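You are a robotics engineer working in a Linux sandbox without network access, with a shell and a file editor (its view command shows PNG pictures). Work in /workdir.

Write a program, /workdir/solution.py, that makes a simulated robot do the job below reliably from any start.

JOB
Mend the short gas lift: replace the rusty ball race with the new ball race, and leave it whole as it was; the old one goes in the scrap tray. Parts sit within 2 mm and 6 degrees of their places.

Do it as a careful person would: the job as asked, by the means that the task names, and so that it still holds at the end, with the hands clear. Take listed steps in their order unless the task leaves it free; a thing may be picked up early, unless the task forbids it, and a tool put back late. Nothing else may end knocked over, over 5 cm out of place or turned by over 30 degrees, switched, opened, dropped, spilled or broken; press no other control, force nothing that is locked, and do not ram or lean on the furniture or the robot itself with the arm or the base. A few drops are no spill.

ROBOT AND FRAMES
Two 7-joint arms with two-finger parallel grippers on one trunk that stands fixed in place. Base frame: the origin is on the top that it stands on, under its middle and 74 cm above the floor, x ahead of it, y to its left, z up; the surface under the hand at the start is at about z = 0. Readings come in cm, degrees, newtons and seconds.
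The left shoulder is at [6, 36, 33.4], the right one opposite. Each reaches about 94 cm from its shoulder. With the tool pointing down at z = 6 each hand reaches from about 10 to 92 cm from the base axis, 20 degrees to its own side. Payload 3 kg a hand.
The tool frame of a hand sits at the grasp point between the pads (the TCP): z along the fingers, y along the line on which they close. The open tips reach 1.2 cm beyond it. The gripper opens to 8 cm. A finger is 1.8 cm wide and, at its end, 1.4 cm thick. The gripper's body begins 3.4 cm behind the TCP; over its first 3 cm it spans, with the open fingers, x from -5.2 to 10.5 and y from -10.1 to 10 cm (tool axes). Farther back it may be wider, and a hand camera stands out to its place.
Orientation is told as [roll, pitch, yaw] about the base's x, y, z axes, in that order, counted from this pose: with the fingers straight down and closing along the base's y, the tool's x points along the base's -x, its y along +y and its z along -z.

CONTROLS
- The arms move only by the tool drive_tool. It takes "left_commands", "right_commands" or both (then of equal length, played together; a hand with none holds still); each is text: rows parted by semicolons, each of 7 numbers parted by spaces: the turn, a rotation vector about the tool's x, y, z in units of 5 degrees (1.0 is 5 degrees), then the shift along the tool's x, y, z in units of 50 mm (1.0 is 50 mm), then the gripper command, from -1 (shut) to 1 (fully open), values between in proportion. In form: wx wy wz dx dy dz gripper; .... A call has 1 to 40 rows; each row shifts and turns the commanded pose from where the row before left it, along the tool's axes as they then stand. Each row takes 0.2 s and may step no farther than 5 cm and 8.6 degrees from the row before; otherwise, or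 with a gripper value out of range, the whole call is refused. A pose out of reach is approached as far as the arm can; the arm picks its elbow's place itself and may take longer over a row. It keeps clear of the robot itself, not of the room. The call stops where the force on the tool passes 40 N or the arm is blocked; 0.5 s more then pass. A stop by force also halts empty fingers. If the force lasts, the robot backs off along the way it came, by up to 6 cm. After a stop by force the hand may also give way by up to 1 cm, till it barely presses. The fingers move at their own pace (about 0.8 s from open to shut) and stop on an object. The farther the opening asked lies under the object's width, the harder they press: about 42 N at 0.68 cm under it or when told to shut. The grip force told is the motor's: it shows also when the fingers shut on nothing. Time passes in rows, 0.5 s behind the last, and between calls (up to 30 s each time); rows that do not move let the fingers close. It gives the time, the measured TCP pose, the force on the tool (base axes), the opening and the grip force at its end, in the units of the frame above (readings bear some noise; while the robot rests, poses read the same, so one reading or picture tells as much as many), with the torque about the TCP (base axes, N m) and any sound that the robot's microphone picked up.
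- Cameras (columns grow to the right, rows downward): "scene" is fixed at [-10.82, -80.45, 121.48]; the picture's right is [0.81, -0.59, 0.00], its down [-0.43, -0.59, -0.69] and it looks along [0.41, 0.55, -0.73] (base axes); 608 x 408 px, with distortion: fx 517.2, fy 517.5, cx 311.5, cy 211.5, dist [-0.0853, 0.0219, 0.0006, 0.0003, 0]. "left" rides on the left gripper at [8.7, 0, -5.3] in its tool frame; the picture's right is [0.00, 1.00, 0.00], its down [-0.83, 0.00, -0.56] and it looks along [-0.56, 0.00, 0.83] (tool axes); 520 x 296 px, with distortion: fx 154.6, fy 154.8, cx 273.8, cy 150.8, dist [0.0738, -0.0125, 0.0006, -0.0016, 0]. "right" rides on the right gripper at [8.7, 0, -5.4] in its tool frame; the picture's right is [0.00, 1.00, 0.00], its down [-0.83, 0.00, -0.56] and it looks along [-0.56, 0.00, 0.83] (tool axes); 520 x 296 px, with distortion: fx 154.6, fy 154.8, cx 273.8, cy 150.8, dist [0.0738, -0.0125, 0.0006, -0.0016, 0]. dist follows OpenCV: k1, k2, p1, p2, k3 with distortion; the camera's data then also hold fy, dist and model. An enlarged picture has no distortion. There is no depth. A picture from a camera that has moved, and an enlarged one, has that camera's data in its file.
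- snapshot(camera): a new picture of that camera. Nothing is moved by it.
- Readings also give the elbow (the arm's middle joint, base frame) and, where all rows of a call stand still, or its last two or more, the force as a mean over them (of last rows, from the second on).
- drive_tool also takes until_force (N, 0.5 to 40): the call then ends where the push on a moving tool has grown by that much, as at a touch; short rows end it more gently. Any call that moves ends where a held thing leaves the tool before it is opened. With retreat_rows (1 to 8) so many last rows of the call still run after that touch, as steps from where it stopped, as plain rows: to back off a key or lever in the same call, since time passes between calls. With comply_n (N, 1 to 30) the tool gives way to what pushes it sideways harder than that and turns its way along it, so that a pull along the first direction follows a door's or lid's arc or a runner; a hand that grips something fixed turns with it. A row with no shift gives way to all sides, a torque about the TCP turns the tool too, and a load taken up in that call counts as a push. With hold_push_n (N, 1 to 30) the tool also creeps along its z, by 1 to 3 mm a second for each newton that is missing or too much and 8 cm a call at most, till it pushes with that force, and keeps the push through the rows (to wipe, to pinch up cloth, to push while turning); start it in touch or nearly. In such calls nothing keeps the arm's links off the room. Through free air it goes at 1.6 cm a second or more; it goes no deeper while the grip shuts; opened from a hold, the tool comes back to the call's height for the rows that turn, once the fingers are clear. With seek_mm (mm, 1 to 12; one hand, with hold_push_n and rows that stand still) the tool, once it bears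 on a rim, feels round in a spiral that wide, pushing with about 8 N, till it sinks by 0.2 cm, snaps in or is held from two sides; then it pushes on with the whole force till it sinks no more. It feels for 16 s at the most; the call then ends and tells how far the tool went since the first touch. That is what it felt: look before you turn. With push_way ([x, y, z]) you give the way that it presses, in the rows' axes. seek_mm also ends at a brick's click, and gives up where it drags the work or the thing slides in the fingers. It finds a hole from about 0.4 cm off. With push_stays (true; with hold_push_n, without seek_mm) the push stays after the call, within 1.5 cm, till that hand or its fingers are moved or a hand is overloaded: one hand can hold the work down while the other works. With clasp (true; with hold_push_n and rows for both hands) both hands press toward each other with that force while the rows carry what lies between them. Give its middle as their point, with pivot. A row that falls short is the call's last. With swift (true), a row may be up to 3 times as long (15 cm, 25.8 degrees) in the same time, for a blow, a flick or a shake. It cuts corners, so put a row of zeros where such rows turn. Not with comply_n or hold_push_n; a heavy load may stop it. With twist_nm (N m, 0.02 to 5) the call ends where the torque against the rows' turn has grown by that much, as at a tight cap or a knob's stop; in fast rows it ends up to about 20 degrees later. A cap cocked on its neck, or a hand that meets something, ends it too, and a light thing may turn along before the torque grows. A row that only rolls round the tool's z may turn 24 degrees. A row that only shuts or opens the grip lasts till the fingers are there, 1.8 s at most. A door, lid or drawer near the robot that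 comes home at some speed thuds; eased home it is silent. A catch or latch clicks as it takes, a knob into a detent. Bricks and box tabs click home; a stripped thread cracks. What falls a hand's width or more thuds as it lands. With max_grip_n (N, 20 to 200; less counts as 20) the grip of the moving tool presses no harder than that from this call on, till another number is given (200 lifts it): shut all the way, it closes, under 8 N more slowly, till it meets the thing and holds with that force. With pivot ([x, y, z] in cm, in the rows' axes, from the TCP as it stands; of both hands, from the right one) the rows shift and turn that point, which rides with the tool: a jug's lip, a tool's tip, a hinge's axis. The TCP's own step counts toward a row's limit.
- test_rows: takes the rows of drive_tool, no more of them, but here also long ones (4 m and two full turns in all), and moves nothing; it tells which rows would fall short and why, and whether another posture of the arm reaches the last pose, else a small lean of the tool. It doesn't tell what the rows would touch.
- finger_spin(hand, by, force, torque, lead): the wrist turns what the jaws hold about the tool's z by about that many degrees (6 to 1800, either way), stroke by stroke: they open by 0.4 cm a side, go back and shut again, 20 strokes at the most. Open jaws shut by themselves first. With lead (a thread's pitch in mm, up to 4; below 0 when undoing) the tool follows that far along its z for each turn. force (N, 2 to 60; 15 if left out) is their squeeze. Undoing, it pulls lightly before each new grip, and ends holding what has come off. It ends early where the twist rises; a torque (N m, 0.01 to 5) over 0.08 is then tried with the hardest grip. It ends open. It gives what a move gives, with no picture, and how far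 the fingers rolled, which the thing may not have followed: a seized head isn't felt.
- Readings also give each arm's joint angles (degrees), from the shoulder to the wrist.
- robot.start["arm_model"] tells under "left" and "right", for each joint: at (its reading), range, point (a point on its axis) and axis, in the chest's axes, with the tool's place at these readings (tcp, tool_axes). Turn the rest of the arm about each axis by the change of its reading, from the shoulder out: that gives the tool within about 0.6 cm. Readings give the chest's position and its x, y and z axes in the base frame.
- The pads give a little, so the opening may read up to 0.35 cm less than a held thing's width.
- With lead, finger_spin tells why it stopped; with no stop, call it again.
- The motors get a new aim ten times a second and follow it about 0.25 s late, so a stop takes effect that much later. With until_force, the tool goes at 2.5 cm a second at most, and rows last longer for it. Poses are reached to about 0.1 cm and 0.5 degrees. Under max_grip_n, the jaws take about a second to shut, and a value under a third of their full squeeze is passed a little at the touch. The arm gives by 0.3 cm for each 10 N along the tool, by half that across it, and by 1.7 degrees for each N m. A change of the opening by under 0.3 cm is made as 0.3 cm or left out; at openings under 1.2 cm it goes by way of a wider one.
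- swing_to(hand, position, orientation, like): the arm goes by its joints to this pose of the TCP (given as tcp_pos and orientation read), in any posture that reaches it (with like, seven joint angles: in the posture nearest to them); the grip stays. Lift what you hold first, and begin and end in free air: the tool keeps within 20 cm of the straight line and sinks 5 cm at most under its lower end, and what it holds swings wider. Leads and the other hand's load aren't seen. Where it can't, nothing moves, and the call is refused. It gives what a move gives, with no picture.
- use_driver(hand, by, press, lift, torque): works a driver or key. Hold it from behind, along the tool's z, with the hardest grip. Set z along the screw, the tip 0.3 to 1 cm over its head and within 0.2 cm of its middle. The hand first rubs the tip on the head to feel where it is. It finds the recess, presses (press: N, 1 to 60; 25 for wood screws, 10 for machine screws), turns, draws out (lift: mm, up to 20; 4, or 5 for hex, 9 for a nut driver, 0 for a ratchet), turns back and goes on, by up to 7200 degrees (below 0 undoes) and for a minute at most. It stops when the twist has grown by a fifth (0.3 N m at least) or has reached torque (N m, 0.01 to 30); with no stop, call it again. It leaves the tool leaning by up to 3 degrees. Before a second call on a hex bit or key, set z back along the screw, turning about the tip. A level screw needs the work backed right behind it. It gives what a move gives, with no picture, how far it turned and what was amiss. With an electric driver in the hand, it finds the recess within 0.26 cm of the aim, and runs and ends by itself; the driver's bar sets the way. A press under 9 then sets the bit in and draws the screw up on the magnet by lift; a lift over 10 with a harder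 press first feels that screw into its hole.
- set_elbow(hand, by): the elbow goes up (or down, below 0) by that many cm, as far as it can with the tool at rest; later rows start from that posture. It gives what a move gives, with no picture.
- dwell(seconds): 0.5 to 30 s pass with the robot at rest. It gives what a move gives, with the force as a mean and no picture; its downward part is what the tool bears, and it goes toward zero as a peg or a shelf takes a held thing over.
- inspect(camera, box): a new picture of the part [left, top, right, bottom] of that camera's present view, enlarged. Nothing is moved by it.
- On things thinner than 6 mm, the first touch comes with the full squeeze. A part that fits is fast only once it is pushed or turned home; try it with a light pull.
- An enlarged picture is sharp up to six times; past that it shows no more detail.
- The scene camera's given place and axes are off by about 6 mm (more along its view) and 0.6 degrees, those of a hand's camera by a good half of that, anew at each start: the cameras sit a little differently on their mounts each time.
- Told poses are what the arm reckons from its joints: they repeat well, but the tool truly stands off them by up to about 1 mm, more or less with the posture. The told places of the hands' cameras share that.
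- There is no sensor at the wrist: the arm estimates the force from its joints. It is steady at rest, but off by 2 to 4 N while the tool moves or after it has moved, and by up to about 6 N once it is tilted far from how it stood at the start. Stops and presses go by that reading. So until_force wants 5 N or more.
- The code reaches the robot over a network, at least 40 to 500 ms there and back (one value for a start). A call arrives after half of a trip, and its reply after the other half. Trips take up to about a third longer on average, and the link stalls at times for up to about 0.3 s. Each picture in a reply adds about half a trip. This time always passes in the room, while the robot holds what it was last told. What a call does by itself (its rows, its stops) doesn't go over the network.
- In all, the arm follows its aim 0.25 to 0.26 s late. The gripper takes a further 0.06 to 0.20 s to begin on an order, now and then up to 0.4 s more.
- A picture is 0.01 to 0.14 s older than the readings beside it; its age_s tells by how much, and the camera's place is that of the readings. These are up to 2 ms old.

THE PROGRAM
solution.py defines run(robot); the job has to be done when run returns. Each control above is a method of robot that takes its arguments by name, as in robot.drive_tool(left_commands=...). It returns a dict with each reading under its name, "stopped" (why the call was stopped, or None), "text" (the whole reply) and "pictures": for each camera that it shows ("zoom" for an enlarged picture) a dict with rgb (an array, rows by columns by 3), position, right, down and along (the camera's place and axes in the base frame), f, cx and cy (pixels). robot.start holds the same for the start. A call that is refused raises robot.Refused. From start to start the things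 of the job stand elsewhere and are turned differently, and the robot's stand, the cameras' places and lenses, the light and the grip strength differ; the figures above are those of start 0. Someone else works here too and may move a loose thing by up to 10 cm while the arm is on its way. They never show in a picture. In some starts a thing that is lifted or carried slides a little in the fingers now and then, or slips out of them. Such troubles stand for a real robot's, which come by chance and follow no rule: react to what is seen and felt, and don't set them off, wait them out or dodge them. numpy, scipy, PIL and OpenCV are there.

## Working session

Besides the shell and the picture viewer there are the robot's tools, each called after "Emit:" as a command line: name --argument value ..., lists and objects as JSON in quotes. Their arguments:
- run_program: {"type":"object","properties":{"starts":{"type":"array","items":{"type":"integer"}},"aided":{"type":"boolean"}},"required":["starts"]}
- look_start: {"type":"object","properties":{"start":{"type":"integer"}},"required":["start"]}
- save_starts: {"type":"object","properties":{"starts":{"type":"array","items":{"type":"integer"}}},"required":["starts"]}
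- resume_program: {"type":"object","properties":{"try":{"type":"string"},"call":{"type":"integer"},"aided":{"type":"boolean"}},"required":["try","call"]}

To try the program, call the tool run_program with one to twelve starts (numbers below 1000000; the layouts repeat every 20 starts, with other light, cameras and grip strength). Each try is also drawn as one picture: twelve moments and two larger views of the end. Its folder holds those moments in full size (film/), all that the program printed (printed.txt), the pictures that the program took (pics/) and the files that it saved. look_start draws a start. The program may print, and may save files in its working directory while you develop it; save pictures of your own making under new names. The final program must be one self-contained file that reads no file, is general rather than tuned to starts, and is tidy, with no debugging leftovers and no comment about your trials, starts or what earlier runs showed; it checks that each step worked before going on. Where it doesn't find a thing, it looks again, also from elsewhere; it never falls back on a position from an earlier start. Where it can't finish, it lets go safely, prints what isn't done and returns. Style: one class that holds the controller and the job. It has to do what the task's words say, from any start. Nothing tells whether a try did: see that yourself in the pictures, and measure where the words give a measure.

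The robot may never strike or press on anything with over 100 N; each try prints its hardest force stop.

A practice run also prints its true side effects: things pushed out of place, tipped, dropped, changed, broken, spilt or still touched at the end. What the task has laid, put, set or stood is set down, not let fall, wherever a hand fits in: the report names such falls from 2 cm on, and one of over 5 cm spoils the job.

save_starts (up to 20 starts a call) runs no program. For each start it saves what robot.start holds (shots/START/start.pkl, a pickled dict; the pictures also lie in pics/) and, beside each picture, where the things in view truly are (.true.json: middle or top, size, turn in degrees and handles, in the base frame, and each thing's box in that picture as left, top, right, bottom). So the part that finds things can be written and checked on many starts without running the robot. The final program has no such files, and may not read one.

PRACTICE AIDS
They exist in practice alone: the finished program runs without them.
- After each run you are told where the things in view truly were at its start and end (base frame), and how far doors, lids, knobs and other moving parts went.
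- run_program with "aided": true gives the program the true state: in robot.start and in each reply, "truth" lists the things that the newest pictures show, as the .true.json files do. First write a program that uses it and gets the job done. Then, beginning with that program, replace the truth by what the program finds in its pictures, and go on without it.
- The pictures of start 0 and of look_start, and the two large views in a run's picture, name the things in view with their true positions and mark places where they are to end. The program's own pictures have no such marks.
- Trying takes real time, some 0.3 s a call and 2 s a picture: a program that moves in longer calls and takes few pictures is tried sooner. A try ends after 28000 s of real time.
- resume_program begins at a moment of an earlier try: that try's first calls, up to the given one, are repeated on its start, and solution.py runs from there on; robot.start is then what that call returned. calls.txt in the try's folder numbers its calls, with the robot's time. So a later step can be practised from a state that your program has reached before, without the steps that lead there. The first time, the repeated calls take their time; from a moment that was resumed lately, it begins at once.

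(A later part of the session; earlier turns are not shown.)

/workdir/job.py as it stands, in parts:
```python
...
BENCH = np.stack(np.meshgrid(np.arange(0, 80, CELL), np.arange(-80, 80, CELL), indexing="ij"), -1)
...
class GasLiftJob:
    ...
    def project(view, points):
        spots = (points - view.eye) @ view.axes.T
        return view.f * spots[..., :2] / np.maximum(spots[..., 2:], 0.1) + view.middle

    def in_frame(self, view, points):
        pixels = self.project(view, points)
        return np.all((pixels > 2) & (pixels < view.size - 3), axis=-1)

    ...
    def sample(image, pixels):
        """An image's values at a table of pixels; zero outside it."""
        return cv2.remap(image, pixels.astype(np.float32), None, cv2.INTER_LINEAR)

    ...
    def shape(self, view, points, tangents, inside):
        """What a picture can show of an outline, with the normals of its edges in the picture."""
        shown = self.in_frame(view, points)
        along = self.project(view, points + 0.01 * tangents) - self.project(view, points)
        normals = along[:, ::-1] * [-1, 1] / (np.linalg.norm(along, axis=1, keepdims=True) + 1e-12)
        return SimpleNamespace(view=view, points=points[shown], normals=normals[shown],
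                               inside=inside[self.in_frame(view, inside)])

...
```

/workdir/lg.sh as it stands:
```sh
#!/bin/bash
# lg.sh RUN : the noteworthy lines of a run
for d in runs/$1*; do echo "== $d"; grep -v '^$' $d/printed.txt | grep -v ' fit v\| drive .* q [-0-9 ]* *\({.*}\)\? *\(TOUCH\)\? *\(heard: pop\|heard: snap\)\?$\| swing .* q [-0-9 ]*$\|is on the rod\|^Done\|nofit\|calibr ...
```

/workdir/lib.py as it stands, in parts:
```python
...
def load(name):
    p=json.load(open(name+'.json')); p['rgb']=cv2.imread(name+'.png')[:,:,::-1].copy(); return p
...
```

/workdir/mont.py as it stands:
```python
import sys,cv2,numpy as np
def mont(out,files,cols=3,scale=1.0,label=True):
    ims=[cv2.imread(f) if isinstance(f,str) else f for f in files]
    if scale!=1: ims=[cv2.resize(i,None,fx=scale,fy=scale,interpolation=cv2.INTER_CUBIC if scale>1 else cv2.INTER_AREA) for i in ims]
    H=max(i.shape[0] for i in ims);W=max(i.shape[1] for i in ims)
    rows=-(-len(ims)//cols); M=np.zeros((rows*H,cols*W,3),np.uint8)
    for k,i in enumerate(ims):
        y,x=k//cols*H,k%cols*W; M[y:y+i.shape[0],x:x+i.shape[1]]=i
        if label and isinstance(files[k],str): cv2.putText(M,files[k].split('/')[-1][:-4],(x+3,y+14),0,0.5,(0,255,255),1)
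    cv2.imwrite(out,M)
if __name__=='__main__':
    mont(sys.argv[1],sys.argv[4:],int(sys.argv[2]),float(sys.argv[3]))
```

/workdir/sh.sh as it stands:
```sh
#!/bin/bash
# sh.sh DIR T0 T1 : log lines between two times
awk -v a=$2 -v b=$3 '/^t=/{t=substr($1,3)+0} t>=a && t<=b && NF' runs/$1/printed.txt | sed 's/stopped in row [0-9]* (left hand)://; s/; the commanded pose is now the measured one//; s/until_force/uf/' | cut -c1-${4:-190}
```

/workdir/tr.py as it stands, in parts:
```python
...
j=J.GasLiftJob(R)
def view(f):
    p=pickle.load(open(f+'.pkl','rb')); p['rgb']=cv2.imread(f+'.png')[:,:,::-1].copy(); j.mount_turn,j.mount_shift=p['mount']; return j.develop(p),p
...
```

```bash
cd /workdir; ./lg.sh 034 | grep -v '^Not done\|scan.* 0\.0[0-9]* \[' | cut -c1-170
```

```text
== runs/034_start200
t=422.1 #267 drive [25.46, -2.45, 21.2] [-0.2, -0.2, -0.1] F [0.5, 0.2, 0.3] w 3.42 q 62 -9 1 149 0 40 63   heard: thud
t=422.1 FORCED DROP retaining cap [25.46, -2.45, 21.2]
The retaining cap has slipped out of the fingers.
t=424.6 SWEEP
== runs/034_start201
t=34.6 #27 drive [25.49, -1.97, 12.22] [0.1, 0.0, 0.1] F [1.2, -2.1, 0.3] w 3.4 q 62 4 0 151 0 25 63   heard: thud
t=34.6 FORCED DROP retaining cap [25.49, -1.97, 12.22]
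The retaining cap has slipped out of the fingers.
t=299.1   scan v057 outer tube 0.59 [45.6 23.7  5.9] [0. 0. 1.] 2.5s
== runs/034_start205
t=88.1 FORCED DROP nylon washer [26.55, 10.49, 6.99]
The nylon washer has slipped out of the fingers.
t=118.7 #85 drive [40.96, 21.01, 20.02] [0.2, 0.0, -0.1] F [2.4, 1.0, 0.4] w 6.02 q 23 -16 1 158 0 38 23   heard: thud
t=118.7 FORCED DROP outer tube [40.96, 21.01, 20.02]
The outer tube has slipped out of the fingers.
t=131.3   scan v028 outer tube 0.3 [33.9 26.6  3.3] [-0.77  0.64  0.  ] 2.8s
t=169.8 #113 drive [34.08, 26.88, 14.07] [-0.4, 0.1, 138.5] F [1.1, 0.4, -0.2] w 7.52 q 61 -30 -57 172 -48 35 -172   the arm was blocked (forearm on something outside)
t=172.1 #114 drive [33.8, 26.81, 15.26] [-1.1, -0.7, 137.4] F [-0.2, 0.2, -1.7] w 7.52 q 57 -32 -50 172 -44 38 -174   the arm was blocked (forearm on something outside)
t=174.1 #115 drive [33.75, 26.81, 16.51] [-1.2, -0.8, 137.1] F [0.6, 0.8, -1.6] w 7.52 q 53 -34 -45 172 -40 40 -177   the arm was blocked (forearm on something outside)
t=175.4 #116 drive [33.73, 26.8, 17.86] [-1.3, -0.8, 137.1] F [1.6, 0.5, -0.8] w 7.52 q 53 -37 -44 172 -39 44 -177   the arm was blocked (forearm on something outside)
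t=177.3 #117 drive [33.68, 26.79, 18.0] [-1.5, -1.1, 136.8] F [2.3, 0.1, -0.2] w 7.52 q 50 -36 -40 172 -36 43 -179   the arm was blocked (forearm on something outside)
t=179.5 #118 drive [33.65, 26.79, 19.62] [-1.5, -1.0, 136.8] F [2.2, -1.0, -0.9] w 7.52 q 47 -39 -36 172 -33 47 -181   the arm was blocked (forearm on something outside)
t=180.9 #119 drive [33.56, 26.81, 21.32] [-1.5, -1.1, 136.9] F [1.7, -0.4, -1.9] w 7.52 q 47 -42 -34 171 -31 51 -182   the arm was blocked (forearm on something outside)
t=183.9 #120 drive [33.36, 26.8, 21.32] [-1.6, -1.5, 136.7] F [1.5, -1.0, -1.0] w 7.52 q 45 -42 -31 171 -29 51 -183   the arm was blocked (forearm on something outside)
t=186.4 #121 drive [33.32, 26.86, 23.21] [-1.7, -1.7, 136.6] F [0.8, 0.8, -0.9] w 7.52 q 42 -44 -26 170 -25 54 -186   the arm was blocked (forearm on something outside)
t=189.8 #123 drive [33.34, 26.88, 26.66] [-1.6, -1.7, 136.7] F [0.0, 0.7, -0.8] w 7.52 q 40 -47 -22 167 -21 61 -188   the arm was blocked (forearm on something outside)
Stopping, as the outer tube was not found.
t=192.7 #124 drive [33.32, 26.98, 33.06] [-1.8, -1.9, 136.7] F [0.1, 1.6, -1.0] w 7.52 q 38 -51 -17 160 -16 72 -190   the arm was blocked (forearm on something outside)
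== runs/034_start207
t=35.6 FORCED DROP retaining cap [32.09, -16.94, 26.62]
The retaining cap has slipped out of the fingers.
t=159.3 FORCED DROP outer tube [32.03, -16.98, 21.64]
The outer tube has slipped out of the fingers.
== runs/034_start208
t=135.7 #85 drive [39.92, 14.08, 34.31] [-0.2, -0.2, -0.1] F [0.2, -0.6, 1.1] w 6.0 q 49 -27 -15 143 -7 62 39   heard: thud
t=135.7 FORCED DROP outer tube [39.92, 14.08, 34.31]
The outer tube has slipped out of the fingers.
t=145.2   scan v028 outer tube 0.51 [43.6  6.4  3.3] [-0.87  0.5   0.  ] 2.6s
t=176.4 #106 drive [46.16, 4.71, 5.26] [0.1, 43.9, -31.3] F [-0.6, 2.0, 2.3] w 7.49 q 35 44 2 96 3 84 4 {'until_force': 8}  the arm was blocked
t=212.6 #127 swing [55.85, 9.01, 44.44] [0.1, 0.0, 29.1] F [1.2, 1.5, 1.5] w 0.0 q 29 1 0 101 0 78 58  stopped (left hand): the held thing left the tool heard: thud
The outer tube has slipped out of the fingers.
t=217.2   scan v038 outer tube 0.24 [63.1  6.   3.3] [-0.98  0.17  0.  ] 3.1s
t=224.0   scan v040 outer tube 0.24 [68.6  6.8  3.3] [0.17 0.98 0.  ] 3.5s
t=237.7   scan v043 outer tube 0.33 [48.1 -3.9  3.3] [0. 1. 0.] 2.8s
t=270.4   scan v048 outer tube 0.19 [48.3 -1.7  3.3] [0. 1. 0.] 1.2s
t=275.1   scan v050 outer tube 0.21 [48.4 -0.9  3.3] [0. 1. 0.] 1.0s
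t=280.9   scan v052 outer tube 0.24 [68.6  7.   3.3] [0. 1. 0.] 3.3s
t=295.2   scan v055 outer tube 0.31 [ 47.5 -21.6   3.3] [0. 1. 0.] 1.3s
t=321.2   scan v060 outer tube 0.2 [ 47.8 -20.5   3.3] [0. 1. 0.] 1.1s
t=333.2   scan v064 outer tube 0.18 [ 47.7 -20.4   3.3] [0. 1. 0.] 0.9s
t=345.0   scan v068 outer tube 0.22 [ 47.9 -20.6   3.3] [0. 1. 0.] 1.2s
t=349.6   scan v070 outer tube 0.24 [ 47.5 -22.    3.3] [0. 1. 0.] 1.0s
t=361.8   scan v074 outer tube 0.26 [ 47.9 -20.6   3.3] [0. 1. 0.] 1.3s
Stopping, as the outer tube could not be stood up.
== runs/034_start214
t=67.7 #46 drive [31.52, 16.5, 13.03] [0.0, 0.2, 0.0] F [-0.1, 0.8, 3.4] w 3.75 q 36 -13 2 170 2 23 36   heard: thud
t=67.7 FORCED DROP end washer [31.52, 16.5, 13.03]
The end washer has slipped out of the fingers.
t=130.3 #84 drive [36.29, 7.41, 34.36] [0.1, 0.1, -0.1] F [-0.4, -1.3, 1.6] w 5.97 q 51 -24 -8 141 -3 62 46   heard: thud
t=130.3 FORCED DROP outer tube [36.29, 7.41, 34.36]
The outer tube has slipped out of the fingers.
t=139.5   scan v028 outer tube 0.36 [34.4  3.9  3.4] [0.17 0.98 0.  ] 2.8s
t=242.9   scan v042 outer tube 0.39 [34.3  4.5  3.4] [0.17 0.98 0.  ] 2.9s
Stopping, as the outer tube could not be stood up.
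== runs/034_start215
More than the end washer came off the rod; putting it back.
t=131.6 #102 drive [42.54, 10.5, 23.55] [0.1, 0.1, -0.2] F [1.3, -1.5, -0.7] w 5.99 q 35 -9 0 145 0 45 35   heard: thud
t=131.6 FORCED DROP outer tube [42.54, 10.5, 23.55]
The outer tube has slipped out of the fingers.
t=159.8 FORCED DROP outer tube [42.48, 10.5, 15.83]
The outer tube has slipped out of the fingers.
t=167.3   scan v036 outer tube 0.12 [41.1 16.   5.7] [0. 0. 1.] 1.2s
t=174.1   scan v039 outer tube 0.14 [47.5 -3.9  3.2] [0. 1. 0.] 1.4s
t=179.5   scan v041 outer tube 0.19 [26.5  6.6  3.2] [0.17 0.98 0.  ] 1.0s
t=183.8   scan v043 outer tube 0.22 [68.3 -2.4  3.2] [0. 1. 0.] 3.3s
t=190.9   scan v045 outer tube 0.14 [49.9 51.7  3.2] [0.34 0.94 0.  ] 2.7s
t=197.6   scan v047 outer tube 0.2 [26.1  8.7  3.2] [-0.98  0.17  0.  ] 1.0s
t=202.4   scan v049 outer tube 0.22 [68.8 50.   3.2] [0. 1. 0.] 3.4s
Stopping, as the outer tube was not found.
== runs/034_start219
More than the end washer came off the rod; putting it back.
t=123.9 FORCED DROP outer tube [32.03, -21.98, 27.6]
The outer tube has slipped out of the fingers.
```

```bash
cd /workdir && ./sh.sh 034_start214 130 340 175 | grep -v 'drive.* q [-0-9 ]*$' | sed 's/F \[[^]]*\]//' | head -70; python mont.py v/a.png 4 0.6 runs/034_start214/v0{28,29,30,33,42,43}.png runs/034_start208/v0{29,33,43,44}.png runs/034_start215/v0{45,49}.png
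```

```text
t=130.3 #84 drive [36.29, 7.41, 34.36] [0.1, 0.1, -0.1]  w 5.97 q 51 -24 -8 141 -3 62 46   heard: thud
t=130.3 FORCED DROP outer tube [36.29, 7.41, 34.36]
The outer tube has slipped out of the fingers.
t=135.0 #87 swing [31.99, -12.03, 26.4] [0.0, -0.1, 0.2]  w 0.0 q 58 4 4 124 0 52 62  
t=135.0   nofit v026 lower thrust washer score 0.31 met 0.47
t=135.0   fit v026 upper thrust washer [ 31.98 -12.02  20.03]  merit 1.22 met 0.80 ERR [-0.02 -0.02  0.03] tilt 0
t=137.7 #89 swing [36.24, 7.34, 26.42] [-0.1, -0.1, 0.2]  w 0.0 q 42 -18 1 148 0 49 43  
t=137.7   nofit v027 outer tube score 0.10 met -1.00
t=139.5 #91 swing [34.28, 7.38, 26.42] [-0.1, -0.2, 0.2]  w 0.0 q 46 -20 -1 151 0 49 46  
t=139.5   scan v028 outer tube 0.36 [34.4  3.9  3.4] [0.17 0.98 0.  ] 2.8s
t=139.5   fit v029 outer tube [33.96  4.43  4.6 ] [0.132 0.991 0.031] merit 0.93 met 0.55 ERR [ 9.56 -6.47  0.1 ] tilt 106
t=146.0 #94 swing [29.89, 4.4, 26.47] [0.0, -0.2, 0.2]  w 0.0 q 51 -21 2 152 1 49 53  
t=153.7 #99 swing [34.41, 7.42, 36.47] [0.1, 43.2, 82.5]  w 7.47 q 32 -36 1 155 52 53 85  
t=162.8 #100 drive [34.37, 7.41, 15.74] [0.0, 43.2, 82.2]  w 7.47 q 39 -6 -1 158 87 36 42 {'uf': 10} 
t=162.8   nofit v031 outer tube score 0.17 met 0.41
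t=169.4 #104 swing [33.95, 4.46, 36.4] [0.1, -0.1, -0.3]  w 7.47 q 50 -23 -2 138 -1 65 49  
t=169.4   fit v032 outer tube [34.54  4.39  3.59] [0.125 0.991 0.051] merit 0.90 met 0.55 ERR [10.14 -6.51 -0.91] tilt 106
t=171.5 #106 swing [30.54, 4.41, 26.46] [0.0, -0.1, -0.1]  w 7.47 q 51 -20 1 151 1 49 52  
t=179.6 #111 swing [34.55, 4.34, 36.43] [0.0, 2.7, -97.1]  w 7.47 q 50 -22 -1 136 -2 67 -47  
t=183.2   nofit v034 outer tube score 0.28 met 0.38
t=191.0 #116 swing [34.54, 4.42, 36.44] [0.1, 0.0, 0.0]  w 7.47 q 48 -23 0 137 0 65 48  
t=191.0   fit v035 outer tube [34.55  4.42  3.54] [0.123 0.99  0.073] merit 0.89 met 0.52 ERR [10.15 -6.48 -0.96] tilt 106
t=193.0 #118 swing [30.52, 4.42, 26.48] [0.1, 0.0, -0.1]  w 7.47 q 49 -20 3 151 1 50 51  
t=199.8 #123 swing [34.93, 7.39, 36.47] [0.1, 40.9, 83.3]  w 7.47 q 32 -35 1 154 49 52 88  
t=209.4 #124 drive [34.94, 7.41, 14.84] [0.1, 40.8, 83.1]  w 7.47 q 40 -3 -1 157 87 34 43 {'uf': 10} 
t=209.4   nofit v037 outer tube score 0.26 met 0.44
t=216.0 #128 swing [34.53, 4.41, 36.46] [0.1, 0.1, -0.2]  w 7.47 q 49 -23 -1 137 0 65 48  
t=216.0   fit v038 outer tube [34.56  4.46  3.56] [0.119 0.99  0.08 ] merit 0.88 met 0.52 ERR [10.16 -6.44 -0.94] tilt 106
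t=218.1 #130 swing [30.53, 4.44, 26.46] [0.0, 0.1, 0.0]  w 7.47 q 50 -20 2 151 1 49 51  
t=224.7 #135 swing [34.91, 7.48, 36.45] [0.3, 40.6, 83.5]  w 7.47 q 33 -35 0 154 48 52 88  
t=234.2 #136 drive [34.95, 7.36, 14.77] [0.2, 40.5, 83.2]  w 7.47 q 41 -3 -2 157 87 34 43 {'uf': 10} 
t=234.2   nofit v040 outer tube score 0.24 met 0.44
t=240.8 #140 swing [34.57, 4.41, 36.45] [0.1, 0.1, -0.1]  w 7.47 q 49 -22 -1 137 0 65 48  
t=240.8   nofit v041 outer tube score 0.37 met 0.48
t=242.9 #142 swing [32.56, 4.44, 26.43] [0.0, 0.1, 0.1]  w 7.47 q 48 -18 1 149 1 49 50  
t=242.9   scan v042 outer tube 0.39 [34.3  4.5  3.4] [0.17 0.98 0.  ] 2.9s
t=242.9   fit v043 outer tube [33.82  4.08  4.63] [0.131 0.99  0.047] merit 0.96 met 0.52 ERR [ 9.42 -6.82  0.13] tilt 106
t=249.4 #145 swing [29.83, 4.11, 26.43] [0.0, 0.0, 0.1]  w 7.47 q 50 -21 4 151 2 49 52  
t=256.2 #150 swing [34.25, 7.08, 36.45] [0.1, 42.2, 82.5]  w 7.47 q 33 -36 1 155 51 52 86  
t=265.4 #151 drive [34.21, 6.96, 15.7] [0.2, 42.2, 82.6]  w 7.47 q 40 -5 -1 158 87 35 44 {'uf': 10} 
t=265.4   nofit v045 outer tube score 0.30 met 0.41
t=272.1 #155 swing [33.85, 4.07, 36.45] [0.0, 0.0, 0.0]  w 7.47 q 50 -23 -1 138 0 65 49  
t=272.1   fit v046 outer tube [33.78  4.12  5.93] [0.123 0.989 0.076] merit 0.94 met 0.55 ERR [ 9.38 -6.78  1.43] tilt 106
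t=274.2 #157 swing [29.74, 4.06, 26.4] [-0.1, 0.0, 0.2]  w 7.47 q 51 -21 3 152 1 49 52  
t=282.0 #162 swing [33.74, 4.1, 36.45] [-0.1, 4.5, -97.2]  w 7.47 q 51 -21 -1 136 -4 69 -45  
t=285.5   nofit v048 outer tube score 0.25 met 0.12
t=293.0 #167 swing [33.75, 4.15, 36.49] [-0.1, -0.2, 0.2]  w 7.47 q 48 -23 0 138 0 65 49  
t=293.0   fit v049 outer tube [33.77  4.12  5.91] [0.117 0.99  0.084] merit 0.93 met 0.54 ERR [ 9.37 -6.78  1.41] tilt 106
t=295.1 #169 swing [29.72, 4.11, 26.47] [0.0, -0.1, 0.1]  w 7.47 q 51 -21 2 152 1 49 53  
t=301.7 #174 swing [34.11, 7.17, 36.43] [0.2, 40.3, 83.4]  w 7.47 q 34 -36 1 155 48 51 90  
t=310.2 #175 drive [34.16, 7.11, 17.13] [0.1, 40.2, 83.1]  w 7.47 q 42 -9 -2 159 82 33 50 {'uf': 10} 
t=310.2   nofit v051 outer tube score 0.24 met 0.39
t=316.6 #179 swing [33.77, 4.15, 36.48] [0.0, -0.1, 0.0]  w 7.47 q 50 -23 -1 138 0 65 49  
t=316.6   fit v052 outer tube [33.75  4.15  5.97] [0.119 0.989 0.089] merit 0.92 met 0.54 ERR [ 9.35 -6.75  1.47] tilt 106
t=318.7 #181 swing [29.77, 4.11, 26.49] [0.0, -0.1, -0.1]  w 7.47 q 51 -21 3 152 1 49 52  
t=325.4 #186 swing [34.14, 7.15, 36.44] [0.2, 39.9, 83.4]  w 7.47 q 34 -36 0 155 48 51 90  
t=333.8 #187 drive [34.11, 7.18, 17.3] [0.1, 39.8, 83.1]  w 7.47 q 43 -9 -2 159 81 32 51 {'uf': 10} 
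t=333.8   nofit v054 outer tube score 0.18 met 0.43
Stopping, as the outer tube could not be stood up.
Not done: take the lift apart.
Not done: put the rusty race in the scrap tray.
Not done: put the lift together with the new race.
Not done: press the cap home.
Not done: check that the rusty race is still in the tray.
```

View /workdir/v/a.png

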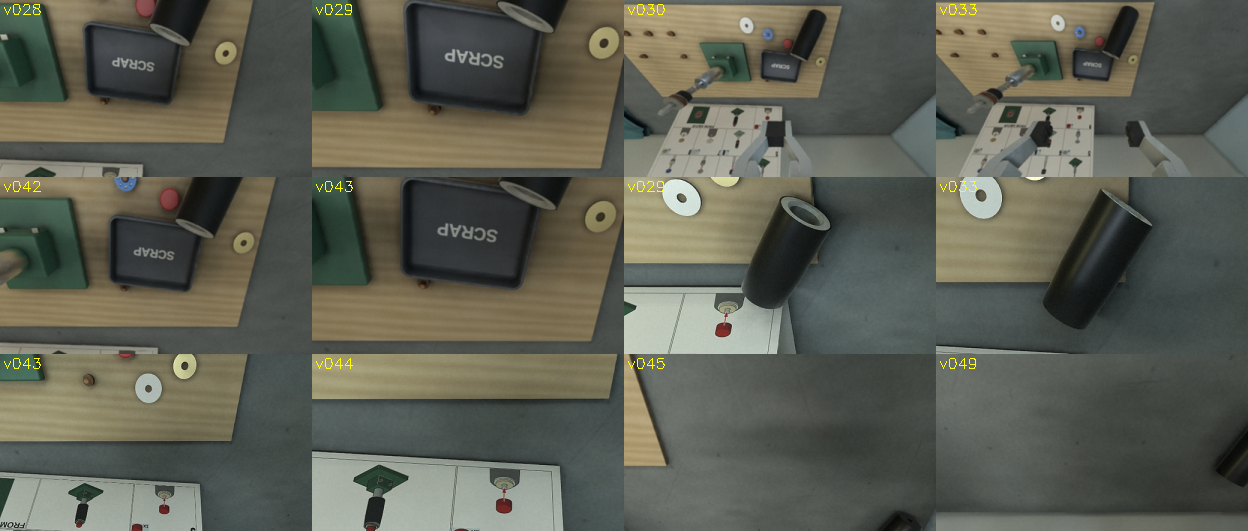

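```bash
cd /workdir && grep -H 'fit v.*outer tube \[[^]]* [0-9]\.[0-9]* *\] \[' runs/034*/printed.txt | grep -v nofit | grep -v 'tilt 0$' | sed 's/runs.034_start//; s/.printed.txt:t=[0-9.]* *fit//; s/outer tube//' | awk '!/^214/ || ++n<3' | cut -c1-140 | head -40; ./sh.sh 034_start208 165 213 175 | sed 's/F \[[^]]*\]//' | grep -v 'fit v'; ./sh.sh 034_start205 150 170 175 | sed 's/F \[[^]]*\]//'; python -c "
import pickle;s=pickle.load(open('shots/0/start.pkl','rb'));print(s['arm_model']['left']['range'])"
```

```text
205 v029  [34.2  26.81  2.37] [-0.755  0.655 -0.006] merit 1.57 met 0.92 ERR [ 0.    0.01 -0.13] tilt 90
205 v031  [34.   27.    1.86] [-0.757  0.653  0.003] merit 1.51 met 0.82 ERR [-0.2   0.2  -0.64] tilt 90
205 v032  [34.03 26.97  2.38] [-0.754  0.657  0.012] merit 1.51 met 0.83 ERR [-0.17  0.17 -0.12] tilt 90
208 v029  [44.04  6.06  2.96] [ 0.853 -0.522  0.02 ] merit 1.59 met 0.92 ERR [ 0.14 -0.14 -0.44] tilt 90
208 v031  [43.77  6.23  3.23] [ 0.856 -0.516  0.004] merit 1.43 met 0.81 ERR [-0.13  0.03 -0.17] tilt 90
208 v032  [43.74  6.21  3.24] [ 0.852 -0.522 -0.025] merit 1.54 met 0.92 ERR [-0.16  0.01 -0.16] tilt 90
208 v033  [43.86  6.18  3.19] [ 0.852 -0.523 -0.005] merit 1.49 met 0.90 ERR [-0.04 -0.02 -0.21] tilt 90
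208 v035  [43.93  6.06  2.83] [ 0.854 -0.521 -0.001] merit 1.52 met 0.87 ERR [ 0.03 -0.14 -0.57] tilt 90
208 v036  [43.92  6.08  3.22] [ 0.855 -0.519  0.016] merit 1.45 met 0.82 ERR [ 0.02 -0.12 -0.18] tilt 90
208 v044  [47.49 -1.7   5.19] [ 0.006 -0.996 -0.088] merit 0.91 met 0.54 ERR [ -5.21 -54.5    2.69] tilt 90
208 v056  [ 48.2  -19.67   1.8 ] [-0.005 -1.    -0.025] merit 0.93 met 0.51 ERR [ -4.5  -72.47  -0.7 ] tilt 90
208 v061  [ 47.93 -20.     2.88] [ 0.013 -0.993 -0.121] merit 0.85 met 0.58 ERR [ -4.77 -72.8    0.38] tilt 90
208 v065  [ 47.95 -19.96   2.82] [ 0.011 -0.994 -0.111] merit 0.85 met 0.57 ERR [ -4.75 -72.76   0.32] tilt 90
208 v071  [ 48.13 -20.38   2.01] [ 0.018 -0.993 -0.116] merit 0.99 met 0.58 ERR [ -4.57 -73.18  -0.49] tilt 90
208 v075  [ 48.1  -21.61   2.26] [ 0.011 -0.993 -0.116] merit 0.89 met 0.58 ERR [ -4.6  -74.41  -0.24] tilt 90
208 v077  [ 48.64 -19.91   3.08] [-0.029 -0.992 -0.122] merit 1.03 met 0.56 ERR [ -4.06 -72.71   0.58] tilt 90
208 v078  [ 48.82 -18.61   2.99] [-0.027 -0.997 -0.077] merit 0.93 met 0.58 ERR [ -3.88 -71.41   0.49] tilt 90
214 v029  [33.96  4.43  4.6 ] [0.132 0.991 0.031] merit 0.93 met 0.55 ERR [ 9.56 -6.47  0.1 ] tilt 106
214 v032  [34.54  4.39  3.59] [0.125 0.991 0.051] merit 0.90 met 0.55 ERR [10.14 -6.51 -0.91] tilt 106
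t=168.7 #101 drive [46.52, 4.54, 14.07] [0.2, 44.0, -31.4]  w 7.49 q 35 36 1 96 3 92 4 {'uf': 10} 
t=172.6 #103 drive [46.2, 4.69, 7.75] [0.1, 43.9, -31.3]  w 7.49 q 35 41 2 97 3 86 4 {'uf': 10} 
t=174.2 #105 drive [46.21, 4.68, 7.79] [0.1, 43.9, -31.3]  w 7.49 q 35 41 2 97 3 86 4  
t=176.4 #106 drive [46.16, 4.71, 5.26] [0.1, 43.9, -31.3]  w 7.49 q 35 44 2 96 3 84 4 {'uf': 8}  the arm was blocked
t=177.8 #107 drive [46.19, 4.65, 7.28] [0.1, 43.9, -31.3]  w 7.49 q 35 42 2 97 3 85 4  
t=180.6 #108 drive [46.18, 4.57, 36.44] [0.1, 43.7, -31.3]  w 7.49 q 34 22 3 83 3 118 6  
t=182.9 #109 swing [43.71, 6.25, 36.44] [0.0, 0.0, 0.0]  w 7.49 q 35 -13 3 128 1 65 38  
t=184.9 #111 swing [39.82, 6.18, 26.38] [0.1, 0.0, -0.1]  w 7.49 q 40 -11 2 142 0 49 41  
t=186.4 #113 drive [39.86, 6.21, 26.43] [0.0, 0.0, -0.1]  w 7.49 q 40 -11 2 142 0 49 41  
t=187.8 #114 drive [39.86, 6.2, 28.48] [0.0, 0.0, 0.0]  w 7.49 q 40 -13 2 141 0 52 41  
t=189.2 #115 drive [39.87, 6.23, 36.44] [0.0, 0.0, 0.0]  w 7.49 q 39 -18 2 133 1 65 41  
t=191.0 #116 swing [43.89, 6.17, 36.42] [-0.1, 0.3, -31.7]  w 7.49 q 41 -12 -3 128 0 65 7  
t=194.7 #117 drive [43.9, 6.22, 14.18] [0.0, 0.2, -31.5]  w 7.49 q 40 8 -1 141 0 31 6  
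t=197.1 #119 drive [43.89, 6.05, 7.28] [0.0, 0.2, -31.6]  w 7.49 q 39 18 -1 140 1 22 6  
t=198.7 #121 drive [43.89, 6.07, 7.31] [0.0, 0.2, -31.6]  w 7.49 q 39 18 -1 140 1 22 6  
t=201.1 #122 drive [43.87, 6.07, 3.61] [0.0, 0.2, -31.6]  w 7.49 q 39 24 0 139 1 17 6 {'uf': 8} 
t=202.5 #123 drive [43.89, 6.1, 3.21] [0.0, 0.2, -31.6]  w 7.49 q 39 25 0 139 1 16 6 {'uf': 8} 
t=204.4 #124 drive [43.9, 6.1, 3.23] [0.0, 0.2, -31.6]  w 4.91 q 39 25 0 139 1 16 6  
t=206.6 #125 drive [43.87, 6.1, 5.23] [0.0, 0.2, -31.6]  w 4.78 q 39 22 0 140 1 19 6  
t=210.2 #126 drive [43.94, 6.08, 44.34] [0.0, 0.2, -31.6]  w 4.78 q 37 -14 1 118 0 77 6  
t=212.6 #127 swing [55.85, 9.01, 44.44] [0.1, 0.0, 29.1]  w 0.0 q 29 1 0 101 0 78 58  stopped (left hand): the held thing left the tool heard: thud
t=152.8 #105 drive [34.0, 26.93, 6.9] [0.1, 0.2, 139.1]  w 7.52 q 70 1 -50 174 6 6 -207  
t=152.8   fit v032 outer tube [34.03 26.97  2.38] [-0.754  0.657  0.012] merit 1.51 met 0.83 ERR [-0.17  0.17 -0.12] tilt 90
t=154.1 #107 drive [34.01, 26.92, 6.91] [0.1, 0.2, 139.2]  w 7.52 q 70 1 -50 174 6 6 -207  
t=159.3 #108 drive [34.0, 26.9, 3.26] [0.0, 0.3, 139.1]  w 7.52 q -11 14 12 165 -68 3 -152 {'uf': 8} 
t=160.6 #109 drive [34.05, 26.95, 2.92] [0.0, 0.3, 139.1]  w 7.52 q -10 15 10 164 -70 3 -150 {'uf': 8} 
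t=161.6 #110 drive [34.02, 26.92, 4.88] [0.1, 0.2, 139.1]  w 7.52 q -20 9 23 169 -51 4 -166  
t=163.4 #111 drive [34.18, 26.88, 7.79] [0.0, 0.1, 139.0]  w 7.52 q -10 -2 30 174 9 8 -209  
t=167.7 #112 drive [34.23, 26.89, 9.82] [-0.1, 0.1, 139.0]  w 7.52 q 74 -16 -71 171 -48 20 -171  
t=169.8 #113 drive [34.08, 26.88, 14.07] [-0.4, 0.1, 138.5]  w 7.52 q 61 -30 -57 172 -48 35 -172   the arm was blocked (forearm on something outside)
[[-164.0, 164.0], [-99.0, 99.0], [-164.0, 164.0], [6.0, 174.0], [-164.0, 164.0], [-33.0, 179.0], [-209.0, 119.0]]
```

```bash
cd /workdir && python mont.py v/a.png 2 1.2 runs/034_start215/film/$(ls runs/034_start215/film | tail -4 | head -1) runs/034_start205/film/$(ls runs/034_start205/film | tail -4 | head -1); ls runs/034_start215/film
```

```text
00_0s.png
01_16s.png
02_35s.png
03_46s.png
04_63s.png
05_79s.png
06_97s.png
07_118s.png
08_141s.png
09_160s.png
10_191s.png
11_216s.png
```

View /workdir/v/a.png

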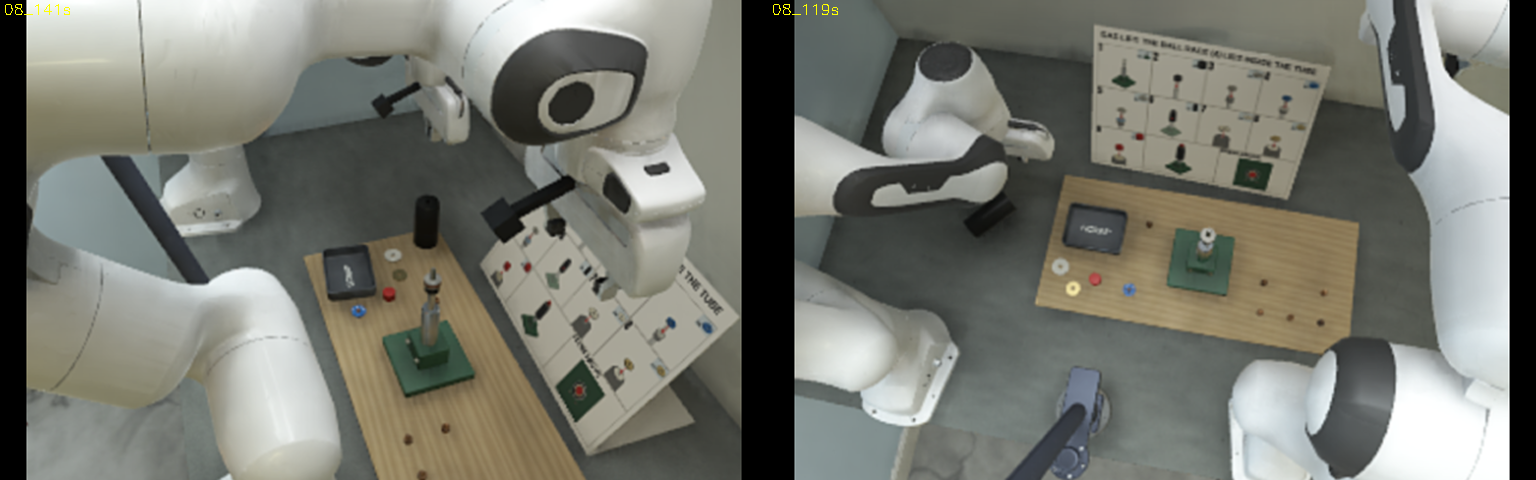

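```bash
cd /workdir && python - <<'EOF'
import glob,pickle,cv2,numpy as np
from mont import mont
ims=[]
for d in ['033_start100','033_start104','033_start107','033_start111','033_start114','033_start116','033_start117','033_start118']:
    for m in sorted(glob.glob('runs/%s/map*.png'%d)):
        n=m[-7:-4]; p=pickle.load(open('runs/%s/v%s.pkl'%(d,n),'rb'))
        if p['tcp'][1]>12:
            a=cv2.imread('runs/%s/v%s.png'%(d,n)); b=cv2.imread(m)[::-1,::-1]
            b=cv2.resize(b,(520,260),interpolation=cv2.INTER_NEAREST)[::-1,::-1]
            ims.append(np.vstack([a,b])); break
mont('v/a.png',ims,4,0.65)
EOF
```

```text
(no output)
```

View /workdir/v/a.png

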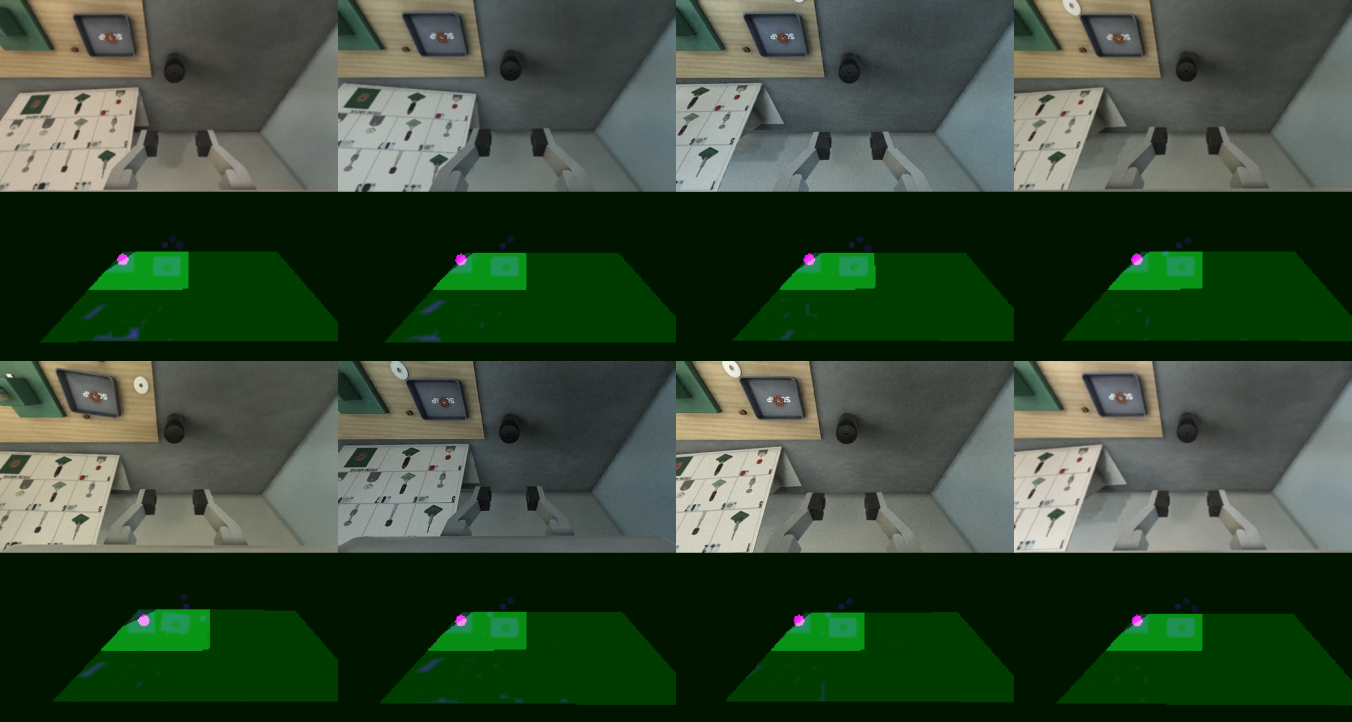

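```bash
cd /workdir && cat > t14.py <<'EOF'
import glob,pickle,cv2,numpy as np,job as J
from tr import j,view
from mont import mont
def wide(pats,cond=lambda p:p['tcp'][1]>12):
    for d in sorted(sum([glob.glob('runs/'+g+'*') for g in pats],[])):
        for m in sorted(glob.glob('%s/map*.png'%d)):
            n=m[-7:-4]; p=pickle.load(open('%s/v%s.pkl'%(d,n),'rb'))
            if cond(p): yield d+'/v'+n; break
if __name__=='__main__':
  ims=[]
  for f in wide(['031','032','033']):
    v,p=view(f); cells=np.dstack([J.BENCH,np.zeros(J.BENCH.shape[:2])]); px=j.project(v,cells)
    seen=j.in_frame(v,cells)&(px[...,1]<v.middle[1]+0.3*v.f); c=j.sample(v.colours,px); X,Y=J.BENCH[...,0],J.BENCH[...,1]
    T=seen&(Y>24)&(Y<50)&(X<66)&(c[...,0]>0); ref=np.median(c[T],0)
    q=lambda m:np.percentile(c[m&seen][:,0]-ref[0],[3,50,97]).round(2) if (m&seen).any() else None
    print(f[5:],ref.round(2),'table',q(T),'wall',q((Y>62)&(X<66)),'leaf',q((X>56)&(X<66)&(Y<-18)&(Y>-30)))
    im=np.clip((c[...,0]-ref[0])*160+110,0,255).astype(np.uint8)*seen
    ims.append(cv2.cvtColor(im[40:,60:].astype(np.uint8),cv2.COLOR_GRAY2BGR))
  mont('v/a.png',ims,5,1)
EOF
python t14.py
```

```text
031_start1/v054 [ 4.4  -0.11 -0.02] table [-0.12 -0.    0.11] wall [0.36 0.49 0.55] leaf [0.45 0.95 0.96]
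031_start12/v052 [ 4.26 -0.03 -0.08] table [-0.12  0.    0.13] wall [0.37 0.46 0.52] leaf [0.24 0.96 0.97]
031_start6/v051 [ 4.36 -0.01 -0.12] table [-0.1  0.   0.1] wall [0.33 0.49 0.57] leaf [0.07 0.93 0.95]
031_start9/v059 [ 4.36 -0.05 -0.04] table [-0.12  0.    0.12] wall [0.36 0.48 0.54] leaf [-0.01  0.94  0.95]
032_start5/v052 [ 4.24 -0.04 -0.15] table [-0.23  0.    0.11] wall [0.42 0.53 0.56] leaf [0.33 0.85 0.88]
032_start8/v052 [ 4.19 -0.01 -0.11] table [-0.08 -0.    0.09] wall [0.49 0.55 0.59] leaf [0.04 0.91 0.94]
033_start100/v052 [ 4.32  0.   -0.08] table [-0.13  0.    0.08] wall [0.49 0.56 0.59] leaf [-0.01  0.91  0.93]
033_start101/v053 [ 4.16 -0.05 -0.15] table [-0.11  0.    0.09] wall [0.49 0.58 0.61] leaf [0.42 0.92 0.96]
033_start103/v052 [ 4.26 -0.06 -0.1 ] table [-0.14  0.    0.12] wall [0.5  0.53 0.55] leaf [0.27 0.93 0.95]
033_start104/v052 [ 4.24 -0.1  -0.01] table [-0.14 -0.    0.13] wall [0.49 0.56 0.58] leaf [-0.19  0.93  0.96]
033_start107/v052 [ 4.34 -0.13  0.02] table [-0.22  0.    0.13] wall [0.44 0.56 0.6 ] leaf [-0.07  0.84  0.88]
033_start110/v052 [ 4.26 -0.06 -0.07] table [-0.19 -0.    0.12] wall [0.44 0.55 0.58] leaf [0.3  0.85 0.9 ]
033_start111/v052 [ 4.27 -0.05 -0.08] table [-0.15  0.    0.12] wall [0.48 0.55 0.57] leaf [-0.34  0.9   0.94]
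033_start113/v052 [ 4.31  0.02 -0.14] table [-0.13 -0.    0.08] wall [0.49 0.57 0.61] leaf [-0.09  0.88  0.92]
033_start114/v052 [ 4.43 -0.03 -0.11] table [-0.49 -0.    0.19] wall [-0.19  0.41  0.5 ] leaf [-0.35  0.78  0.8 ]
033_start116/v052 [ 4.09 -0.13 -0.  ] table [-0.17  0.    0.14] wall [0.48 0.53 0.57] leaf [0.29 0.91 0.95]
033_start117/v052 [ 4.38 -0.05 -0.06] table [-0.15  0.    0.14] wall [0.49 0.53 0.56] leaf [0.37 0.95 0.97]
033_start118/v052 [ 4.48 -0.05 -0.03] table [-0.13  0.    0.1 ] wall [0.48 0.56 0.58] leaf [-0.51  0.84  0.89]
```

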